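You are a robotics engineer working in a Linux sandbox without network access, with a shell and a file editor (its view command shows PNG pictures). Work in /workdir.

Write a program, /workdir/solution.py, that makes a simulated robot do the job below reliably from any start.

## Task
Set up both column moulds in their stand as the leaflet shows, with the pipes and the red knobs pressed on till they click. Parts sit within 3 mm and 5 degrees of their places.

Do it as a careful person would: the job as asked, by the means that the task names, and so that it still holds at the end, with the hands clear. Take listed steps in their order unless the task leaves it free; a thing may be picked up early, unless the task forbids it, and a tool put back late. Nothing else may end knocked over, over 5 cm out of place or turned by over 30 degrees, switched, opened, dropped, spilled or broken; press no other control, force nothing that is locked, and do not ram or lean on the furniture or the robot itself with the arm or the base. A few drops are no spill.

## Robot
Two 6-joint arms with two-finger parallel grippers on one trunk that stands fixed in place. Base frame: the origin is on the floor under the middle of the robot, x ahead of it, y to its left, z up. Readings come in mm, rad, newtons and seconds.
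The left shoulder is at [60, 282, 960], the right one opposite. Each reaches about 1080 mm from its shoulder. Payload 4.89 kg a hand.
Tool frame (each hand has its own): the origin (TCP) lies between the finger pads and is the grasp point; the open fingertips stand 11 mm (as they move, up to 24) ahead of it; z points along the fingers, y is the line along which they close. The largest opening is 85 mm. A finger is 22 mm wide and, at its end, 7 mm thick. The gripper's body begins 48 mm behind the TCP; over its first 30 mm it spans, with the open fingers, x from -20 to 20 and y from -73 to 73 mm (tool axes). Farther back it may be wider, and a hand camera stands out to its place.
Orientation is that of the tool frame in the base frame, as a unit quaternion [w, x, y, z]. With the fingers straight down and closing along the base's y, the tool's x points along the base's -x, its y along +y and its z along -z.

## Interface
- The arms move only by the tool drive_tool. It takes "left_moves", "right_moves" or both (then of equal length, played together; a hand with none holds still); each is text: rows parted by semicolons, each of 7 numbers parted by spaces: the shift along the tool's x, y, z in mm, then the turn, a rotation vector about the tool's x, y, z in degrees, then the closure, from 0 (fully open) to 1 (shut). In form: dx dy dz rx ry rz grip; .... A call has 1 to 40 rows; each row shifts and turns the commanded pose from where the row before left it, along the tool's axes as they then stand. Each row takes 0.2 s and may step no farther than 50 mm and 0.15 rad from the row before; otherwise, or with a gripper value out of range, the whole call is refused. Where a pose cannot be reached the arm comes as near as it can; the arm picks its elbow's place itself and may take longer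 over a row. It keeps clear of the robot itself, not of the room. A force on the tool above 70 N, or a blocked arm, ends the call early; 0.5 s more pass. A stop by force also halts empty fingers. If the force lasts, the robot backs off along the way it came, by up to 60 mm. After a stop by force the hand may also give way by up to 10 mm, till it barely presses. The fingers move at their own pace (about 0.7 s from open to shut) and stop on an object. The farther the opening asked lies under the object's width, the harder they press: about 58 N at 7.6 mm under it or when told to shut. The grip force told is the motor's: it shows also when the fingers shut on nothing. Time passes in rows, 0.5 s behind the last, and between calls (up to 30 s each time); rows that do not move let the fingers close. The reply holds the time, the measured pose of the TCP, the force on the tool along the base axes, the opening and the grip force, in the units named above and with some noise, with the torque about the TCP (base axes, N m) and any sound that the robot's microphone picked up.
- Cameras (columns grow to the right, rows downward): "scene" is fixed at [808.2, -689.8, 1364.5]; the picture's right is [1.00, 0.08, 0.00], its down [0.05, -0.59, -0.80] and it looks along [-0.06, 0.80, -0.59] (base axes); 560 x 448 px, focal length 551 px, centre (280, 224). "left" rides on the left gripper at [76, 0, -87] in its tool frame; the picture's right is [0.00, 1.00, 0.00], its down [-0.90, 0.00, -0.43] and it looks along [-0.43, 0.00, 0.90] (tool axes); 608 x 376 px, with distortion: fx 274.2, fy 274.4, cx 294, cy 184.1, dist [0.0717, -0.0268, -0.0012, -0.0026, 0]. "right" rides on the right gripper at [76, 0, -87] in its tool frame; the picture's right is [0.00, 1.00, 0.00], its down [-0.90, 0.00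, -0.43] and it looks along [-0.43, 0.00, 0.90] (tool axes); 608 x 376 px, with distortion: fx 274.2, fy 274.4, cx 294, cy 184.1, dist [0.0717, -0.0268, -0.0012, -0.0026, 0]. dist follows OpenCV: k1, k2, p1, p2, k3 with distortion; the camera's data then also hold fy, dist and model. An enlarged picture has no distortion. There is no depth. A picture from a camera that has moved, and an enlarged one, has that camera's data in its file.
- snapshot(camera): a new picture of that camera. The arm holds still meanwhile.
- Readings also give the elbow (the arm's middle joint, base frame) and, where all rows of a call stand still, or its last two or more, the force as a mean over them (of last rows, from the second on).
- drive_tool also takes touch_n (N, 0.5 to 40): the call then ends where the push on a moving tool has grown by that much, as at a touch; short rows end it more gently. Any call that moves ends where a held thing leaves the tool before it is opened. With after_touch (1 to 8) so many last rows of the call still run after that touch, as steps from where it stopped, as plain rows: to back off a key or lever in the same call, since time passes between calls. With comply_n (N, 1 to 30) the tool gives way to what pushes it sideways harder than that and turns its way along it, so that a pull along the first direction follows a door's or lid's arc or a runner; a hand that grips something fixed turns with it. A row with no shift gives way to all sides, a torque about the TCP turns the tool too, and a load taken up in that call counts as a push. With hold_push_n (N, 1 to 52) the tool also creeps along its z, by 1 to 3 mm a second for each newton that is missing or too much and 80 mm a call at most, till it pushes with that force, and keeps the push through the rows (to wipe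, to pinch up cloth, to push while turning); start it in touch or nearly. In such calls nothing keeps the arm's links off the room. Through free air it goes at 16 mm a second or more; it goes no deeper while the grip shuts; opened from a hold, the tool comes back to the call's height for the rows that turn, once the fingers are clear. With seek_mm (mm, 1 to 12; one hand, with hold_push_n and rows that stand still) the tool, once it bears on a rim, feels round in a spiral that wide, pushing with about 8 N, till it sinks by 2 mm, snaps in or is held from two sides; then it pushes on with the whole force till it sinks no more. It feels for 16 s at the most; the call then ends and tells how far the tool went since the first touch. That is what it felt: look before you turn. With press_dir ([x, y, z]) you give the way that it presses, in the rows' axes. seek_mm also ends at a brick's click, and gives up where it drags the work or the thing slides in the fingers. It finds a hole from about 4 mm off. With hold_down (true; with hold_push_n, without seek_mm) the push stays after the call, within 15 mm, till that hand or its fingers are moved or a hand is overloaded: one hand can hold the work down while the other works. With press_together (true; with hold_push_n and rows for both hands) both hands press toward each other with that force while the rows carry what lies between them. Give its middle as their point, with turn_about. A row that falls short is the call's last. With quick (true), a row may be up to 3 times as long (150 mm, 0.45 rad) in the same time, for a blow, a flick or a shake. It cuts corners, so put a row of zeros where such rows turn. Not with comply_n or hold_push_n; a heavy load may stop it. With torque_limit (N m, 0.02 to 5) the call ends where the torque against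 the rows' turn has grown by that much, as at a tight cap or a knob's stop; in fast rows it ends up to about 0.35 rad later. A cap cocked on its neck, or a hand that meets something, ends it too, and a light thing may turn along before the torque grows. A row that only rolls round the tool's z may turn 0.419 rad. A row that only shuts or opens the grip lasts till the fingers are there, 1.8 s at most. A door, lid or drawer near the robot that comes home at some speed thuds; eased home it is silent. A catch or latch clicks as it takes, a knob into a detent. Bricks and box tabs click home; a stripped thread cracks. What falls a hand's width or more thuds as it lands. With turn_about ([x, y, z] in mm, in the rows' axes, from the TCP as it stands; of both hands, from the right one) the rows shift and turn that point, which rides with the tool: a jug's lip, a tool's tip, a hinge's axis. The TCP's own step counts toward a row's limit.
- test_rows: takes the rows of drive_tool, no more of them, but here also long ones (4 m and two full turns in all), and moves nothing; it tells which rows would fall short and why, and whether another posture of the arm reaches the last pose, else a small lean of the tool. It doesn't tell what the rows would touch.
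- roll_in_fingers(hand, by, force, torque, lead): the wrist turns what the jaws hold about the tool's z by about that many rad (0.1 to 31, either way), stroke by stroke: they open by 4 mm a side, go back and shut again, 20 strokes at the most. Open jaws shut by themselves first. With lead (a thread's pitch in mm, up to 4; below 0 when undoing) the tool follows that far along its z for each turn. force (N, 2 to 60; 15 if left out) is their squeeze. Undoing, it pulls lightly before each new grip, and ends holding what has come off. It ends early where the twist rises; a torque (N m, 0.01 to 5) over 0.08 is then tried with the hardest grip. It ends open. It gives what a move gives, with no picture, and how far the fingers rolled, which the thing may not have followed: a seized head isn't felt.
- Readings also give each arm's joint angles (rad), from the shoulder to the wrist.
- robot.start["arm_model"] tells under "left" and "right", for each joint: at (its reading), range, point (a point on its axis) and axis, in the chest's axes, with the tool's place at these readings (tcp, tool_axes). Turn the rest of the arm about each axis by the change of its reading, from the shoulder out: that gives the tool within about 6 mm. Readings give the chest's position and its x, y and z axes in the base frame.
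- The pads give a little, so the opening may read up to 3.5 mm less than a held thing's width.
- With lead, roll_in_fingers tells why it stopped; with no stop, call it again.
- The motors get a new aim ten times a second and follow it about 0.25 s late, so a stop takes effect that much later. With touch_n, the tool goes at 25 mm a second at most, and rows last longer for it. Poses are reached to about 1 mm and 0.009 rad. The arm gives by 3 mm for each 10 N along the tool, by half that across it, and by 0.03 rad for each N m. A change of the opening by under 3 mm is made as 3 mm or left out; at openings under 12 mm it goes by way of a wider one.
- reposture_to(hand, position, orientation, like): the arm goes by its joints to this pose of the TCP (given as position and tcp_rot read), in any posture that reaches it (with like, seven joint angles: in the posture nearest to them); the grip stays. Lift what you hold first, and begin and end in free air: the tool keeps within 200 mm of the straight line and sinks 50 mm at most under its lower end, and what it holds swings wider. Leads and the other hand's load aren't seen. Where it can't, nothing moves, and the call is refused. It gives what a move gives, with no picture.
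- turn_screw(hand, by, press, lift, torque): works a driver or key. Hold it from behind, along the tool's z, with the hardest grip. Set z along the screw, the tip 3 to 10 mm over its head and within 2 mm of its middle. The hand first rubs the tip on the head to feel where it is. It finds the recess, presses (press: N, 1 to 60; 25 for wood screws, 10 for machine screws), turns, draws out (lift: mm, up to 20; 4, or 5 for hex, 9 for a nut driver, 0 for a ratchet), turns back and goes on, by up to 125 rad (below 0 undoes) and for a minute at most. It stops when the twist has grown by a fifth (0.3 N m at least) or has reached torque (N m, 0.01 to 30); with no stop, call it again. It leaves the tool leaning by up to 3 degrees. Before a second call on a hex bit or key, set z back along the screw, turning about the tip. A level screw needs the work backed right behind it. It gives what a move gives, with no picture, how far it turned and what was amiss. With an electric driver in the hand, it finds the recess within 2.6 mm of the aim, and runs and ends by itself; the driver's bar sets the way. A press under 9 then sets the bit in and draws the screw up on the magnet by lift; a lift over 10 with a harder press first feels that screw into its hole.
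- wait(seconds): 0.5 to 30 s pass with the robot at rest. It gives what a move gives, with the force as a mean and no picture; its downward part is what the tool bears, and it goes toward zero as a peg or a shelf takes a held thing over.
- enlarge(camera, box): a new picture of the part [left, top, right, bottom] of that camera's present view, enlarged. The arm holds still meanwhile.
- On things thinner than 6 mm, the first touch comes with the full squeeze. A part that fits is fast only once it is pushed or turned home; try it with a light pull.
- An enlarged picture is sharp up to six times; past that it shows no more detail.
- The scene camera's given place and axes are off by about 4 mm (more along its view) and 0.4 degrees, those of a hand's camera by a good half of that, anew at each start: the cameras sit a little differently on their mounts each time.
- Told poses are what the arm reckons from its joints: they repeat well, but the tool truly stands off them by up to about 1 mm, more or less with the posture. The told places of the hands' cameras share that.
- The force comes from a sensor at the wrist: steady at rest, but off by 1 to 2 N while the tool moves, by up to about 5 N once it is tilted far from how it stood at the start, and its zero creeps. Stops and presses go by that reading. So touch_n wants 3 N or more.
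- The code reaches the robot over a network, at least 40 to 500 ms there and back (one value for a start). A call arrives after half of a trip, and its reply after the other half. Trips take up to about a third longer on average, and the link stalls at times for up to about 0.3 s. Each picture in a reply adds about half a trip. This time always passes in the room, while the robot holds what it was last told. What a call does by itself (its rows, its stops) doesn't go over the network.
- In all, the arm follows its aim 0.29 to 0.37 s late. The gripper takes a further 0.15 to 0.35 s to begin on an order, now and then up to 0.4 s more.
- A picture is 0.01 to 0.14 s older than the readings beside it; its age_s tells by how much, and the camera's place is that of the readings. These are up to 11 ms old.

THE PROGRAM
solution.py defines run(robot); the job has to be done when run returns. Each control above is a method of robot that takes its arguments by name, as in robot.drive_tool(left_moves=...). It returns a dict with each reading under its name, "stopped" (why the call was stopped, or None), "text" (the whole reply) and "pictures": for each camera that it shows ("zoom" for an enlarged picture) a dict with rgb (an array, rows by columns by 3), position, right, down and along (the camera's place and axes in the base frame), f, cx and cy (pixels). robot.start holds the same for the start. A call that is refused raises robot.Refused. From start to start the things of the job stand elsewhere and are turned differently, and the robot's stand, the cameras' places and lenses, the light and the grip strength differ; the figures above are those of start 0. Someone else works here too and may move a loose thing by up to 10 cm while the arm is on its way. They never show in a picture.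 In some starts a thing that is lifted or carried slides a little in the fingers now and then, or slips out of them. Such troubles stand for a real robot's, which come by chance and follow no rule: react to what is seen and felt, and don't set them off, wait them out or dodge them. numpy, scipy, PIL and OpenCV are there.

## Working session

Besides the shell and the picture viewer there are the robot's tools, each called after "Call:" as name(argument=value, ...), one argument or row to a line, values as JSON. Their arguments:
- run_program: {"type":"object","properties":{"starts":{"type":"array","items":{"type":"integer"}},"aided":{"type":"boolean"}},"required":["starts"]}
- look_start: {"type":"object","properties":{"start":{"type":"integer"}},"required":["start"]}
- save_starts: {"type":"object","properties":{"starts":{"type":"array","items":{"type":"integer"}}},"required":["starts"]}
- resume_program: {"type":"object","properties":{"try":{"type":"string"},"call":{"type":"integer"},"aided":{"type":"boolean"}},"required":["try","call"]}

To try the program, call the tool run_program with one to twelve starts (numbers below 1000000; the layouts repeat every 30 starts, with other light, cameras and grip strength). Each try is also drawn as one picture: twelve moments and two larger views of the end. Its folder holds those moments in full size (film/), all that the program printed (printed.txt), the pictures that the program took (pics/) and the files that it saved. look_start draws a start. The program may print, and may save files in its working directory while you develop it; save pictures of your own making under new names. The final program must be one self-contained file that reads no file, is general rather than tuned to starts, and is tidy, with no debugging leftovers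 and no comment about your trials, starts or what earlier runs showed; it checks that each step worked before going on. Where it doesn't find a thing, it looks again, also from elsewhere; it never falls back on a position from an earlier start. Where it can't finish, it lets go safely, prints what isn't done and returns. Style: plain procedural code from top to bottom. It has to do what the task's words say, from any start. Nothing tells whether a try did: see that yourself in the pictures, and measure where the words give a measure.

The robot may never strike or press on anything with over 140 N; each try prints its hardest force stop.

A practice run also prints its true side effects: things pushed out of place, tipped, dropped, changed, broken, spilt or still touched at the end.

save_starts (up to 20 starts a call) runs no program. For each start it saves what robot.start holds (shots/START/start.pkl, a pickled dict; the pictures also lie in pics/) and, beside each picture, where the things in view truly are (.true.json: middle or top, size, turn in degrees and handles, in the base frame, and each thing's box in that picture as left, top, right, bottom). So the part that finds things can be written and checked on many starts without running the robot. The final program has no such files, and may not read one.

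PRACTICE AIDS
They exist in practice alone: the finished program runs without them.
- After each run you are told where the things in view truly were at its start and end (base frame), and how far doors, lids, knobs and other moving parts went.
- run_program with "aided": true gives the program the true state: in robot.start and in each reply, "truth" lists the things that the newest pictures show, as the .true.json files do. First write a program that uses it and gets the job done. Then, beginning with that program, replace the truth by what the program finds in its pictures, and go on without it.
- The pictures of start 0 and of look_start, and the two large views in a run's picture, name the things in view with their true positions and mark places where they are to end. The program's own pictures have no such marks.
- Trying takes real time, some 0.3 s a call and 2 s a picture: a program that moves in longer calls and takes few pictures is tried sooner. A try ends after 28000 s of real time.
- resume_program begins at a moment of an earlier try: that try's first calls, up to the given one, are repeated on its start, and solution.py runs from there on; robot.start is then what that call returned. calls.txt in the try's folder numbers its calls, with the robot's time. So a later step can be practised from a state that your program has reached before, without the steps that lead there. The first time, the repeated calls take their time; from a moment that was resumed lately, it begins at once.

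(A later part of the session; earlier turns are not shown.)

```bash
cd /workdir; ls; wc -l src/*.py; cat build.sh
```

```text
__pycache__
build.sh
dataset.py
exp.py
lg.py
lib0.py
mkresume.py
mont.py
off.py
pics
runs
shots
solution.py
src
start0
summ.py
t1.py
t10.py
t11.py
t12.py
t13.py
t14.py
t15.py
t16.py
t17.py
t18.py
t19.py
t2.py
t20.py
t21.py
t22.py
t23.py
t24.py
t25.py
t26.py
t27.py
t28.py
t29.py
t3.py
t30.py
t4.py
t5.py
t6.py
t7.py
t8.py
t9.py
tmp
tr.py
vw.py
  188 src/a_head.py
  110 src/b_motion.py
  557 src/c_vision.py
  240 src/d_plan.py
  593 src/e_job.py
   67 src/x_collect.py
  178 src/z_dbg.py
   17 src/z_flip.py
 1950 total
#!/bin/bash
# build.sh [dbg [DROPS [SEED]]]
cd /workdir
cat src/a_head.py src/b_motion.py src/c_vision.py src/d_plan.py src/e_job.py > solution.py
[ "$1" = dbg ] && sed "s/^DROPS, SEED, DROP_CHANCE = 0, 0,/DROPS, SEED, DROP_CHANCE = ${2:-0}, ${3:-0},/" src/z_dbg.py >> solution.py
python3 -m py_compile solution.py && python3 -m pyflakes solution.py 2>/dev/null | grep -v redefinition
wc -l solution.py
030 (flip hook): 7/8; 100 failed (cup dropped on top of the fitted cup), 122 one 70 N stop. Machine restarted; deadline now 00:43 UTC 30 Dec
```

```bash
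cd /workdir; cat src/a_head.py src/b_motion.py
```

```text
"""Set up two pull-through column moulds: cups, pipes, rods, lids and knobs, in that order.

Lengths are in mm, in the base frame. A pose is a pair (position, rotation matrix). A part's frame
has its origin in the middle of its foot and z along its axis, as it stands in the finished mould.
"""
import cv2
import numpy as np
from scipy.optimize import least_squares
from scipy.spatial import cKDTree
from scipy.spatial.transform import Rotation

UP = np.array([0.0, 0.0, 1.0])
HANDS = ("left", "right")
OTHER = {"left": "right", "right": "left"}
SIDE = {"left": 1.0, "right": -1.0}

# The robot: arm lengths, the hand camera in the tool frame, the fingertips' lead by opening.
UPPER_ARM, FOREARM, WRIST_ASIDE, WRIST_LINK, WRIST_TO_TCP = 425.0, 392.0, 135.0, 100.0, 242.0
CAMERA_AT = np.array([76.0, 0.0, -87.0])
CAMERA_AXES = Rotation.from_euler("y", 25.5, degrees=True).as_matrix()[[1, 0, 2]] * [[1], [-1], [1]]
AIM = np.array([-np.sin(np.radians(13)), 0.0, np.cos(np.radians(13))])
TRUNK_FRONT, TRUNK_HALF_WIDTH, ROLL_LIMIT, PARK_HEIGHT = 150.0, 330.0, 168.0, 1130.0
FULL_OPENING, PALM_LEAD = 85.0, -51.0
TIP_LEAD = ([0, 25, 40, 55, 70, 85], [24.2, 23.8, 22.6, 20.3, 16.6, 11.3])

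# The things. A profile runs up the outside as (radius, height). A ring is an edge on an end face:
# (radius, height, how steeply it must be seen, below 0 from underneath). A core is a cylinder
# (radius, from, to) that lies within the part's outside.
ORDER = ("cup", "pipe", "rod", "lid", "knob")
PROFILE = {
    "cup": [(0, 0), (27.2, 0), (29, 1.8), (29, 25), (0, 25)],
    "pipe": [(0, 0), (25, 0), (25, 110), (0, 110)],
    "rod": [(0, 0), (21, 0), (21, 4), (3, 4), (3, 154), (2.2, 155), (0, 155)],
    "lid": [(0, 0), (21, 0), (22, 1.5), (22, 7), (28, 7), (28, 17), (27.2, 18), (0, 18)],
    "knob": [(0, 0), (7.8, 0), (12, 5), (11.9, 18.2), (10.7, 20.8), (8.5, 22), (0, 22)],
}
RINGS = {
    "cup": [(26.9, 25, 0.25), (25.3, 4, 0.25), (27.2, 0, -0.25)],
    "pipe": [(23, 110, 0.25), (23, 0, -0.25)],
    "rod": [],
    "lid": [(21.4, 18, 0.25), (8.5, 11.8, 0.6), (3.7, 11.8, 0.6), (18, 0, -0.25), (8.5, 1, -0.25), (6, 1, -0.25)],
    "knob": [(12, 5, -1.5), (7.8, 0, -0.6), (5, 0, -0.25), (3.2, 2.2, -1.2)],
}
CORES = {"cup": [(29, 1, 25)], "pipe": [(25, 0, 110)], "rod": [(21, 0, 4), (3, 4, 154)],
         "lid": [(21, 0, 7), (28, 7, 17)], "knob": [(7.8, 0, 5), (11.8, 5, 18.5)]}
RADIUS = {kind: max(r for r, _ in PROFILE[kind]) for kind in ORDER}
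LENGTH = {kind: max(h for _, h in PROFILE[kind]) for kind in ORDER}
# In the mould: the height of a part's foot over the stand's top, and how deep it goes into what takes it.
SEAT = {"cup": -12.0, "pipe": -8.0, "rod": -8.0, "lid": 95.0, "knob": 135.0}
TAKEN_BY = {"cup": (), "pipe": ("cup",), "rod": ("pipe",), "lid": ("pipe", "rod"), "knob": ("rod", "lid")}
ENTRY = {"cup": 12.0, "pipe": 21.0, "rod": 110.0, "lid": 7.0, "knob": 12.0}
# In the hand: the width between the pads, and grips as (height on the axis, the fingertips' reach past it).
WIDTH = {"cup": 58.0, "pipe": 50.0, "rod": 6.0, "lid": 56.0, "knob": 24.0}
GRIPS = {"cup": [(19, 4.5), (21, 2), (12.5, 4)], "pipe": [(80, 14), (93, 14), (93, 5), (66, 10)],
         "rod": [(140, 12), (140, 5), (80, 10), (80, 4), (45, 8), (110, 3), (25, 4)], "lid": [(12, 6), (12, 3), (14, 1), (0.5, 11)],
         "knob": [(12, 7), (12, 3.5), (13, 0.5), (10.5, 1)]}
# Heights over the stand's top at which a dropped part may lodge.
LEDGES = {"cup": (4,), "pipe": (8,), "rod": (6, 102), "lid": (6, 100), "knob": (4, 111, 135)}
STAND_TOP, STAND_HALF, HOLE_APART, HOLE_RADIUS = 20.0, (100.0, 50.0), 104.0, 29.8
BOARD, BOARD_HALF = 9.0, 100.0
LEAFLET_HALF, LEAFLET_SLOPE, LEAFLET_DEPTH = (153.0, 210.0), 60.0, 193.0
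NOMINAL_TABLE = 740.0
APPROACH, PUT_HOVER = 45.0, 46.0
CLICKING, PRESS_FORCES = ("pipe", "knob"), (15, 24, 32, 39, 45, 51)
PRESS_OPENING = {"cup": 49.0, "pipe": FULL_OPENING, "lid": 42.0, "knob": 3.0}
SURE = {"cup": 0.5, "pipe": 0.42, "rod": 0.55, "lid": 0.5, "knob": 0.5}
SAMPLES, MOST_TRIES = 14, 14
RANDOM = np.random.default_rng(0)

state = {}


# ---------------------------------------------------------------- geometry

def unit(v):
    return v / (np.linalg.norm(v, axis=-1, keepdims=True) + 1e-12)


def turn(rotvec):
    return Rotation.from_rotvec(rotvec).as_matrix()


def spin(degrees):
    return turn(UP * np.radians(degrees))


def rotvec(R):
    return Rotation.from_matrix(R).as_rotvec()


def angle(a, b):
    return np.degrees(np.arccos(np.clip(unit(a) @ unit(b), -1, 1)))


def swing(a, b):
    """The smallest rotation that takes direction a to direction b."""
    axis = np.cross(unit(a), unit(b))
    if np.linalg.norm(axis) < 1e-9:
        axis = np.cross(a, [0.0, 1.0, 0.0] if abs(unit(a)[1]) < 0.9 else UP)
    return turn(unit(axis) * np.radians(angle(a, b)))


def ramp(x, low, high):
    return np.clip((x - low) / (high - low), 0, 1)


def circle(radius, count):
    angles = np.linspace(0, 2 * np.pi, count, endpoint=False)
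    return radius * np.stack([np.cos(angles), np.sin(angles), 0 * angles], 1)


def fingers_down(yaw=0.0, tilt=0.0):
    """Tool orientation; a positive tilt lifts the camera's side."""
    return spin(yaw) @ np.diag([-1.0, 1.0, -1.0]) @ turn([0, np.radians(tilt), 0])


def level(v):
    return np.asarray(v) * [1.0, 1.0, 0.0]


def apart(a, b):
    return np.linalg.norm(level(a - b), axis=-1)


def to_base(pose, points):
    return pose[0] + np.asarray(points) @ pose[1].T


def to_local(pose, points):
    return (points - pose[0]) @ pose[1]


def chained(outer, inner):
    return to_base(outer, inner[0]), outer[1] @ inner[1]


def inverse(pose):
    return -pose[0] @ pose[1], pose[1].T


def relative(outer, pose):
    return chained(inverse(outer), pose)


def heading_of(v):
    return np.degrees(np.arctan2(v[1], v[0]))


def at_height(pose, height):
    return level(pose[0]) + height * UP, pose[1]


def shifted(pose, by):
    return pose[0] + by, pose[1]


def between(a, b, share):
    return a[0] + share * (b[0] - a[0]), turn(share * rotvec(b[1] @ a[1].T)) @ a[1]


def steps_between(a, b, step, step_turn):
    count = max(np.linalg.norm(b[0] - a[0]) / step, np.linalg.norm(rotvec(b[1] @ a[1].T)) / step_turn, 1)
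    count = int(np.ceil(count))
    return [between(a, b, (k + 1) / count) for k in range(count)]


def tip_lead(opening):
    return float(np.interp(opening, *TIP_LEAD))


def gripper_boxes(opening):
    """Low and high corners of the hand's boxes in the tool frame: eight for the fingers, then four for the body."""
    y, tip = opening / 2, tip_lead(opening)
    halves = [((-11, y, tip - 38), (11, y + 7.5, tip)), ((-11, y, tip - 42), (11, y + 13, tip - 6)),
              ((-18, y * 0.6 + 5, -70), (18, y + 33, tip - 42)), ((-20, 0, -95), (20, y * 0.2 + 63, -55))]
    boxes = []
    for low, high in halves:
        boxes += [(low, high), ((low[0], -high[1], low[2]), (high[0], -low[1], high[2]))]
    boxes += [((-20, -42, -100), (20, 42, -48)), ((-39, -39, -240), (39, 39, -100)),
              ((-55, -19, -120), (-30, 19, -80)), ((38, -16, -126), (101, 16, -81))]
    return np.array(boxes, float)


def corners(boxes):
    return np.stack([np.stack([boxes[:, i, 0], boxes[:, j, 1], boxes[:, k, 2]], -1)
                     for i in (0, 1) for j in (0, 1) for k in (0, 1)], 1)


# ---------------------------------------------------------------- moving

def tool(hand):
    w, x, y, z = state["reading"][hand + "_tcp_rot"]
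    return np.array(state["reading"][hand + "_position"], float), Rotation.from_quat([x, y, z, w]).as_matrix()


def opening(hand):
    return float(state["reading"][hand + "_opening"])


def note(reply):
    """Keep a reply's readings and any click that was heard."""
    if "left_position" in reply:
        state["reading"] = reply
    sounds = [line for line in reply["text"].split("\n") if line.startswith("heard")]
    state["clicks"] += sum("snap" in line or "click" in line for line in sounds)
    return reply


def rows_for(hand, path, step, step_turn, pause=2):
    """Rows that lead through the path's poses, with still rows after each of them."""
    closure = np.clip(1 - state["asked"][hand] / FULL_OPENING, 0, 1)
    rows, last = [], state["aim"][hand]
    for goal in path:
        for pose in steps_between(last, goal, step, step_turn) + [goal] * pause:
            move = [*to_local(last, pose[0]), *np.degrees(rotvec(last[1].T @ pose[1])), closure]
            rows.append(" ".join(f"{value:.4f}" for value in move))
            last = pose
    return rows


def drive(hand, path, step=42.0, **options):
    """Move through the poses of a path. Returns None on arrival, else why the hand stopped."""
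    rows = rows_for(hand, path, step, 0.14)
    for first in range(0, len(rows), 40):
        reply = note(state["robot"].drive_tool(**{hand + "_moves": ";".join(rows[first:first + 40])}, **options))
        if reply["stopped"]:
            break
    goal, now = path[-1], tool(hand)
    short = np.linalg.norm(now[0] - goal[0]) > 3 or np.linalg.norm(rotvec(now[1] @ goal[1].T)) > 0.02
    if reply["stopped"] or short:
        state["aim"][hand] = now
        return reply["stopped"] or "fell short"
    state["aim"][hand] = between(goal, now, 0.25)
    return None


def settle(hand, goal):
    """Move to a pose near by as exactly as the arm can. False if something was in the way."""
    for _ in range(3):
        if drive(hand, [goal], step=3, touch_n=6) not in (None, "fell short"):
            return False
        if np.linalg.norm(tool(hand)[0] - goal[0]) < 0.7:
            break
        state["aim"][hand] = tool(hand)[0], state["aim"][hand][1]
    return True


def rise(hand, height):
    for _ in range(3):
        if tool(hand)[0][2] < height - 5:
            drive(hand, [at_height(state["aim"][hand], height)])


def stand_still(hand, count, **options):
    row = rows_for(hand, [state["aim"][hand]], 42.0, 0.14)[0]
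    return note(state["robot"].drive_tool(**{hand + "_moves": ";".join([row] * count)}, **options))["stopped"]


def set_opening(hand, width):
    width = float(np.clip(width, 0, FULL_OPENING))
    if width != state["asked"][hand]:
        state["asked"][hand] = width
        stand_still(hand, 1)


def reaches(hand, path):
    """Ask the robot whether the arm can follow a path."""
    rows = rows_for(hand, path, 1000.0, 1.0, 0)
    try:
        return not note(state["robot"].test_rows(**{hand + "_moves": ";".join(rows)})).get(hand + " hand would fall short")
    except state["robot"].Refused:
        return False


def posture(hand, pose):
    """The arm's links as spheres (centre, radius) and its wrist's roll in degrees; None out of reach."""
    base, z = state["shoulder"][hand], pose[1][:, 2]
    wrist = pose[0] - WRIST_TO_TCP * z
    out = apart(wrist, base)
    if out < WRIST_ASIDE + 60:
        return None
    ahead = spin(SIDE[hand] * np.degrees(np.arcsin(WRIST_ASIDE / out))) @ unit(level(wrist - base))
    across = np.cross(UP, ahead)
    link = unit(np.cross(z, across))
    knee = wrist - WRIST_LINK * link
    forward, rise = (knee - base) @ ahead, knee[2] - base[2]
    span = np.hypot(forward, rise)
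    if not 190 < span < UPPER_ARM + FOREARM - 8 or abs(z @ across) > 0.9:
        return None
    lift = np.arctan2(rise, forward) + np.arccos((UPPER_ARM ** 2 + span ** 2 - FOREARM ** 2) / (2 * UPPER_ARM * span))
    elbow = base + UPPER_ARM * (np.cos(lift) * ahead + np.sin(lift) * UP)
    joint = knee + SIDE[hand] * WRIST_ASIDE * across
    spheres = [(*(wrist + 60 * z), 45), (*wrist, 62), (*knee, 62), (*joint, 62)]
    spheres += [(*(joint + share * (elbow - joint)), 52) for share in (0.2, 0.4, 0.6, 0.8, 1.0)]
    roll = np.degrees(np.arctan2(pose[1][:, 1] @ link, -pose[1][:, 0] @ link))
    return np.array(spheres), roll
```

```bash
cd /workdir; sed -n 1,290p src/c_vision.py
```

```text
# ---------------------------------------------------------------- pictures

def make_view(hand, picture):
    axes = np.array([picture["right"], picture["down"], picture["along"]], float)
    return {"hand": hand, "rgb": np.asarray(picture["rgb"], np.float32), "at": np.array(picture["position"], float),
            "axes": Rotation.from_matrix(axes).as_matrix(), "f": picture["f"],
            "centre": np.array([picture["cx"], picture["cy"]]), "tool": tool(hand), "opening": opening(hand)}


def look(hand, point, radius):
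    """An enlarged view from the hand's camera that shows so many mm above and below a point."""
    lens = state["robot"].start["pictures"][hand]
    height, width = lens["rgb"].shape[:2]
    x, y, z = CAMERA_AXES @ (to_local(tool(hand), point) - CAMERA_AT)
    scale = lens["f"] / max(z, 40.0)
    half = np.array([width / height, 1.0]) * np.clip(radius * scale, height / 12, height / 2)
    middle = np.clip([lens["cx"] + x * scale, lens["cy"] + y * scale], half, [width, height] - half)
    box = [int(round(edge)) for edge in (*(middle - half), *(middle + half))]
    return make_view(hand, note(state["robot"].enlarge(camera=hand, box=box))["pictures"]["zoom"])


def camera(view):
    """The camera's place and axes, corrected for how it really sits on the hand."""
    mount = state["mount"][view["hand"]]
    return view["at"] + mount[:3] @ view["axes"], turn(mount[3:]) @ view["axes"]


def project(view, points):
    eye, axes = camera(view)
    local = (points - eye) @ axes.T
    depth = np.maximum(local[..., 2], 1e-3)
    return view["centre"] + view["f"] * local[..., :2] / depth[..., None], depth


def tints(rgb):
    logs = np.log(cv2.GaussianBlur(rgb, (0, 0), 0.7) + 20)
    return logs[..., 0] - logs[..., 2], logs[..., 1] - (logs[..., 0] + logs[..., 2]) / 2


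def colour_cast(views):
    """How much too warm a camera's pictures are, judged by the blue mat."""
    warm = np.concatenate([tints(view["rgb"])[0][view["rgb"].max(2) < 235] for view in views])
    return float(np.median(warm[warm < -0.1]) + 0.30) if np.mean(warm < -0.1) > 0.05 else 0.0


def likeness(view, kind):
    """How much each pixel looks like a kind of thing, from 0 to 1. Glare between yellow pixels counts as lid."""
    if kind not in view:
        warm, green = tints(view["rgb"])
        bright = cv2.GaussianBlur(view["rgb"].mean(2), (0, 0), 0.7)
        warm = warm - state["cast"][view["hand"]] * ramp(bright, 255, 230) * ramp(bright, 0, 60)
        clipped = ramp(cv2.GaussianBlur(view["rgb"][..., 0], (0, 0), 0.7), 235, 252)
        plain = ramp(np.abs(green - 0.02) - 0.06 * clipped, 0.13, 0.08)
        grey = plain * ramp(np.abs(warm), 0.17, 0.08)
        view[kind] = {
            "mat": lambda: plain * ramp(warm, -0.06, -0.15),
            "wood": lambda: plain * ramp(warm, 0.08, 0.2),
            "stand": lambda: plain * ramp(warm, 0.12, 0.32),
            "cup": lambda: np.maximum(grey * ramp(bright, 190, 130), ramp(bright, 35, 20)),
            "pipe": lambda: grey * ramp(bright, 30, 110),
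            "leaflet": lambda: grey * ramp(bright, 80, 140),
            "rod": lambda: ramp(green, -0.06, -0.2) * ramp(warm + green, 0.0, -0.12),
            "lid": lambda: ramp(green - 0.06 * warm - 0.1 * clipped, 0.05, 0.12) * ramp(warm, 0.05, 0.15),
            "knob": lambda: ramp(green, -0.03, -0.1) * ramp(warm + green, 0.0, 0.1),
        }[kind]().astype(np.float32)
        if kind == "lid":
            size = int(view["f"] / 60) * 2 + 1
            closed = cv2.morphologyEx(view[kind], cv2.MORPH_CLOSE, cv2.getStructuringElement(cv2.MORPH_ELLIPSE, (size, size)))
            view[kind] = np.maximum(view[kind], closed * clipped)
    return view[kind]


def slab(start, way, low, high):
    """Where rays enter and leave the space between two parallel planes, as shares of their length."""
    way = np.where(np.abs(way) < 1e-9, 1e-9, way)
    a, b = (low - start) / way, (high - start) / way
    return np.minimum(a, b), np.maximum(a, b)


def behind_part(kind, pose, points, eye):
    start = to_local(pose, points)
    way = to_local(pose, eye) - start
    a, b = (way[:, :2] ** 2).sum(1) + 1e-9, (way[:, :2] * start[:, :2]).sum(1)
    covered = np.zeros(len(points), bool)
    for radius, low, high in CORES[kind]:
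        square = b ** 2 - a * ((start[:, :2] ** 2).sum(1) - (radius - 0.3) ** 2)
        root = np.sqrt(np.maximum(square, 0))
        enter, leave = slab(start[:, 2], way[:, 2], low + 0.2, high - 0.2)
        covered |= np.maximum(np.maximum(enter, (-b - root) / a), 0) < np.minimum(np.minimum(leave, (-b + root) / a), 1)
    return covered


def leaflet_face(pose):
    rotation = pose[1] @ turn([0, -np.radians(LEAFLET_SLOPE), 0])
    return pose[0] + LEAFLET_HALF[0] * rotation[:, 0], rotation


def behind_hand_or_leaflet(view, points):
    eye = camera(view)[0]
    boxes = gripper_boxes(view["opening"])[:9]
    start = to_local(view["tool"], eye)
    way = (to_local(view["tool"], points) - start)[:, None]
    enter, leave = slab(start, way, boxes[:, 0] - [2, 0, 2], boxes[:, 1] + [2, 0, 2])
    covered = (np.maximum(enter.max(2), 0) < np.minimum(leave.min(2), 1)).any(1)
    if state["leaflet"] is not None:
        face, half = leaflet_face(state["leaflet"]), np.array([*LEAFLET_HALF, 0]) + [5, 5, 2]
        start = to_local(face, eye)
        enter, leave = slab(start, to_local(face, points) - start, -half, half)
        covered |= np.maximum(enter.max(1), 0) < np.minimum(leave.min(1), 1)
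    return covered


def in_sight(view, points, margin=4):
    pixels, depth = project(view, points)
    size = np.array(view["rgb"].shape[1::-1])
    return (pixels >= margin).all(1) & (pixels < size - margin).all(1) & (depth > 20) & ~behind_hand_or_leaflet(view, points)


# ---------------------------------------------------------------- outlines and their fit

def part_outline(kind, pose, eye):
    """A round part's edges as seen from an eye: points, tangents, outward ways, which are silhouette."""
    local_eye = to_local(pose, eye)
    frame = pose[0], pose[1] @ spin(heading_of(local_eye))
    away, above = np.hypot(*local_eye[:2]) + 1e-6, local_eye[2]
    profile = np.array(PROFILE[kind], float)
    normals = unit(np.diff(profile, axis=0)[:, ::-1] * [1, -1])
    pieces = []

    def add(points, tangents, outward, silhouette):
        pieces.append(np.column_stack(np.broadcast_arrays(*points.T, *tangents.T, *outward.T, silhouette)))

    for k in range(1, len(profile) - 1):
        (radius, height), before, after = profile[k], normals[k - 1], normals[k]
        if before[0] * after[1] - before[1] * after[0] > 0:
            ring = circle(1.0, int(np.clip(radius * 2.4, 24, 60)))
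            facing = [n[0] * (away * ring[:, 0] - radius) + n[1] * (above - height) > 0 for n in (before, after)]
            rim = facing[0] != facing[1]
            shown = rim | (facing[0] & (before @ after < 0.5))
            hidden_face = np.where(facing[0][:, None], after, before)
            outward = ring * hidden_face[:, :1] + UP * hidden_face[:, 1:]
            add((radius * ring + height * UP)[shown], np.cross(UP, ring)[shown], outward[shown], rim[shown])
        if after[0] > 0.1 and abs(limb := (radius + after[1] / after[0] * (height - above)) / away) < 1:
            run = profile[k + 1] - profile[k]
            count = int(np.hypot(*run) / 3)
            spots = profile[k] + np.outer((np.arange(count) + 0.5) / max(count, 1), run)
            for side in (1, -1):
                way = np.array([limb, side * np.sqrt(1 - limb ** 2), 0])
                add(spots[:, :1] * way + spots[:, 1:] * UP, run[0] * way + run[1] * UP, way, True)
    outer = sum(len(piece) for piece in pieces)
    for radius, height, steepness in RINGS[kind]:
        if (above - height) / steepness > away:
            ring = circle(1.0, int(np.clip(radius * 2.4, 20, 60)))
            if steepness > 0 and height < LENGTH[kind]:
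                share = (LENGTH[kind] - height) / (above - height)
                ring = ring[apart((1 - share) * radius * ring, [-share * away, 0, 0]) < RINGS[kind][0][0] - 2.5]
            add(radius * ring + height * UP, np.cross(UP, ring), ring, False)
    table = np.vstack(pieces)
    points, tangents, outward = to_base(frame, table[:, :3]), table[:, 3:6] @ frame[1].T, table[:, 6:9] @ frame[1].T
    shown = ~behind_part(kind, pose, points, eye) | (np.arange(len(table)) >= outer)
    beside = points + unit(outward - unit(points - eye) * (outward * unit(points - eye)).sum(1, keepdims=True))
    silhouette = (table[:, 9] > 0) & ~behind_part(kind, pose, beside, 2 * beside - eye)
    return points[shown], tangents[shown], outward[shown], silhouette[shown]


def flat_outline(kind, pose):
    """The same for the stand's top with its holes, and for the leaflet's face."""
    points, outward, half = [], [], STAND_HALF
    if kind == "stand":
        points += [circle(HOLE_RADIUS, 60) + [side * HOLE_APART / 2, 0, 0] for side in (1, -1)]
        outward += [-circle(1.0, 60)] * 2
    else:
        pose, half = leaflet_face(pose), LEAFLET_HALF
    for way in circle(1.0, 4):
        points.append((way + np.outer(np.linspace(-0.9, 0.9, 20), np.cross(UP, way))) * [*half, 0])
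        outward.append(np.tile(way, (20, 1)))
    outward = np.vstack(outward) @ pose[1].T
    return to_base(pose, np.vstack(points)), np.cross(pose[1][:, 2], outward), outward, np.ones(len(outward), bool)


def edge_lines(kind, pose, view, reach, covers):
    """Short lines across a thing's expected edges, and the picture's colours along them."""
    eye, axes = camera(view)
    points, tangents, outward, silhouette = part_outline(kind, pose, eye) if kind in ORDER else flat_outline(kind, pose)
    shown = in_sight(view, points) & (points[:, 2] > state["table"] - 12)
    for cover in covers:
        shown &= ~behind_part(*cover, points, eye)
    if not shown.any():
        return None
    points, silhouette = points[shown], silhouette[shown]
    across = unit(np.cross(tangents[shown], points - eye))
    across *= np.where((across * outward[shown]).sum(1) < 0, -1, 1)[:, None]
    pixel = np.linalg.norm(points - eye, axis=1).mean() / view["f"]
    step = max(reach, 5 * pixel) / SAMPLES
    offsets = step * np.arange(-SAMPLES, SAMPLES + 1)
    grid = project(view, points[:, None] + offsets[:, None] * across[:, None])[0].astype(np.float32)
    colours, like = (cv2.remap(image, grid[..., 0], grid[..., 1], cv2.INTER_LINEAR, borderMode=cv2.BORDER_REPLICATE)
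                     for image in (view["rgb"], likeness(view, kind)))
    if kind == "rod":
        silhouette = silhouette & (to_local(pose, points)[:, 2] < 3.1)
    return {"points": points, "across": across, "silhouette": silhouette, "colours": colours, "like": like,
            "step": np.full(len(points), step), "pixel": np.full(len(points), pixel)}


def gather_lines(kind, pose, views, reach, covers=()):
    found = [lines for view in views if (lines := edge_lines(kind, pose, view, reach, covers))]
    return {key: np.concatenate([lines[key] for lines in found]) for key in found[0]} if found else None


def responses(lines):
    """Along each line: how much the thing's colour ends there, and how sharply any colour changes."""
    like, colours = lines["like"], lines["colours"]
    ends = -cv2.filter2D(like, -1, np.sign(np.arange(-4, 5, dtype=np.float32))[None] / 4, borderType=cv2.BORDER_REPLICATE)
    change = cv2.filter2D(colours, -1, np.array([[-1, -1.5, 0, 1.5, 1]], np.float32) / 2.5, borderType=cv2.BORDER_REPLICATE)
    change = np.linalg.norm(change, axis=2) / (colours.mean((1, 2)) + 40)[:, None]
    return ends * lines["silhouette"][:, None], change


def nearest_edges(lines, expected, width):
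    """For each line the place in mm and the strength, 0 to 1, of the edge that fits best."""
    ends, change = responses(lines)
    left, middle, right = change[:, :-2], change[:, 1:-1], change[:, 2:]
    peak = (middle >= left) & (middle > right)
    finer = np.where(peak, (left - right) / np.minimum(2 * (left + right - 2 * middle), -1e-9), 0)
    places = (np.arange(1 - SAMPLES, SAMPLES) + finer) * lines["step"][:, None]
    strength = peak * middle ** 2 / (middle ** 2 + 0.12 ** 2) * ramp(middle / (change.max(1, keepdims=True) + 1e-9), 0.1, 0.5)
    strength *= ramp(ends[:, 1:-1], -0.6, -0.1)
    best = (strength * np.exp(-0.5 * ((places - expected[:, None]) / width[:, None]) ** 2)).argmax(1)
    rows = np.arange(len(best))
    return places[rows, best], strength[rows, best]


def middle_of(kind, pose):
    return to_base(pose, UP * LENGTH.get(kind, 0) / 2)


def moved(kind, pose, change):
    middle, rotation = middle_of(kind, pose), turn(change[3:])
    return middle + change[:3] + rotation @ (pose[0] - middle), rotation @ pose[1]


def freedom(shift, degrees, axes=np.eye(3)):
    """How far a pose may be off along and about three axes, as the columns of a 6 x 6 matrix."""
    return np.kron(np.eye(2), axes) * np.concatenate([np.broadcast_to(shift, 3), np.radians(np.broadcast_to(degrees, 3))])


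def leverage(kind, pose, lines, spread):
    return np.hstack([lines["across"], np.cross(lines["points"] - middle_of(kind, pose), lines["across"])]) @ spread


def search(kind, pose, views, spread, stages, covers=()):
    """Move a pose, by sampling, to where its outline bounds the thing's colour and lies on edges."""
    total, score = np.zeros(6), -1.0
    for reach in stages:
        now = moved(kind, pose, spread @ total)
        lines = gather_lines(kind, now, views, reach, covers)
        if lines is None or len(lines["step"]) < 20:
            return pose, -1.0
        lines = {key: value[::1 + len(value) // 260] for key, value in lines.items()}
        ends, change = responses(lines)
        table = ends * min(reach / 8, 1) + 0.5 * change ** 2 / (change ** 2 + 0.25 ** 2)
        table[:, [0, -1]] = 0
        table = (table - 0.15 * ~lines["silhouette"][:, None]) / max(lines["silhouette"].mean(), 0.5)
        lever = leverage(kind, now, lines, spread) / lines["step"][:, None]
        mean = np.zeros(6)
        root = np.linalg.cholesky(np.linalg.inv(np.eye(6) + lever.T @ lever / len(lever) / (0.25 * SAMPLES) ** 2))
        for _ in range(5):
            tries = np.vstack([mean, mean + RANDOM.standard_normal((120, 6)) @ root.T])
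            places = np.clip(tries @ lever.T + SAMPLES + 0.5, 0, 2 * SAMPLES).astype(int)
            scores = table[np.arange(len(table)), places].mean(1) - 0.008 * ((total + tries) ** 2).sum(1)
            elite = tries[np.argsort(-scores)[:15]]
            mean, score = elite.mean(0), scores.max()
            root = np.linalg.cholesky(0.7 * np.cov(elite.T) + 0.3 * root @ root.T + 1e-10 * np.eye(6))
        total = total + mean
    return moved(kind, pose, spread @ total), float(score)


def polish(kind, pose, views, spread, covers=()):
    """Least squares on the edges next to a pose's outline. Also gives the share of it that lies on edges."""
    total, support = np.zeros(6), 0.0
    for width in (2.0, 1.2, 0.8):
        now = moved(kind, pose, spread @ total)
        lines = gather_lines(kind, now, views, 2.5, covers)
        if lines is None or len(lines["step"]) < 20:
            return pose, 0.0
        lever, noise = leverage(kind, now, lines, spread), np.maximum(0.7 * lines["pixel"], 0.3)
        change = np.zeros(6)
        for _ in range(3):
            places, strength = nearest_edges(lines, lever @ change, 1.5 * width * noise)
```

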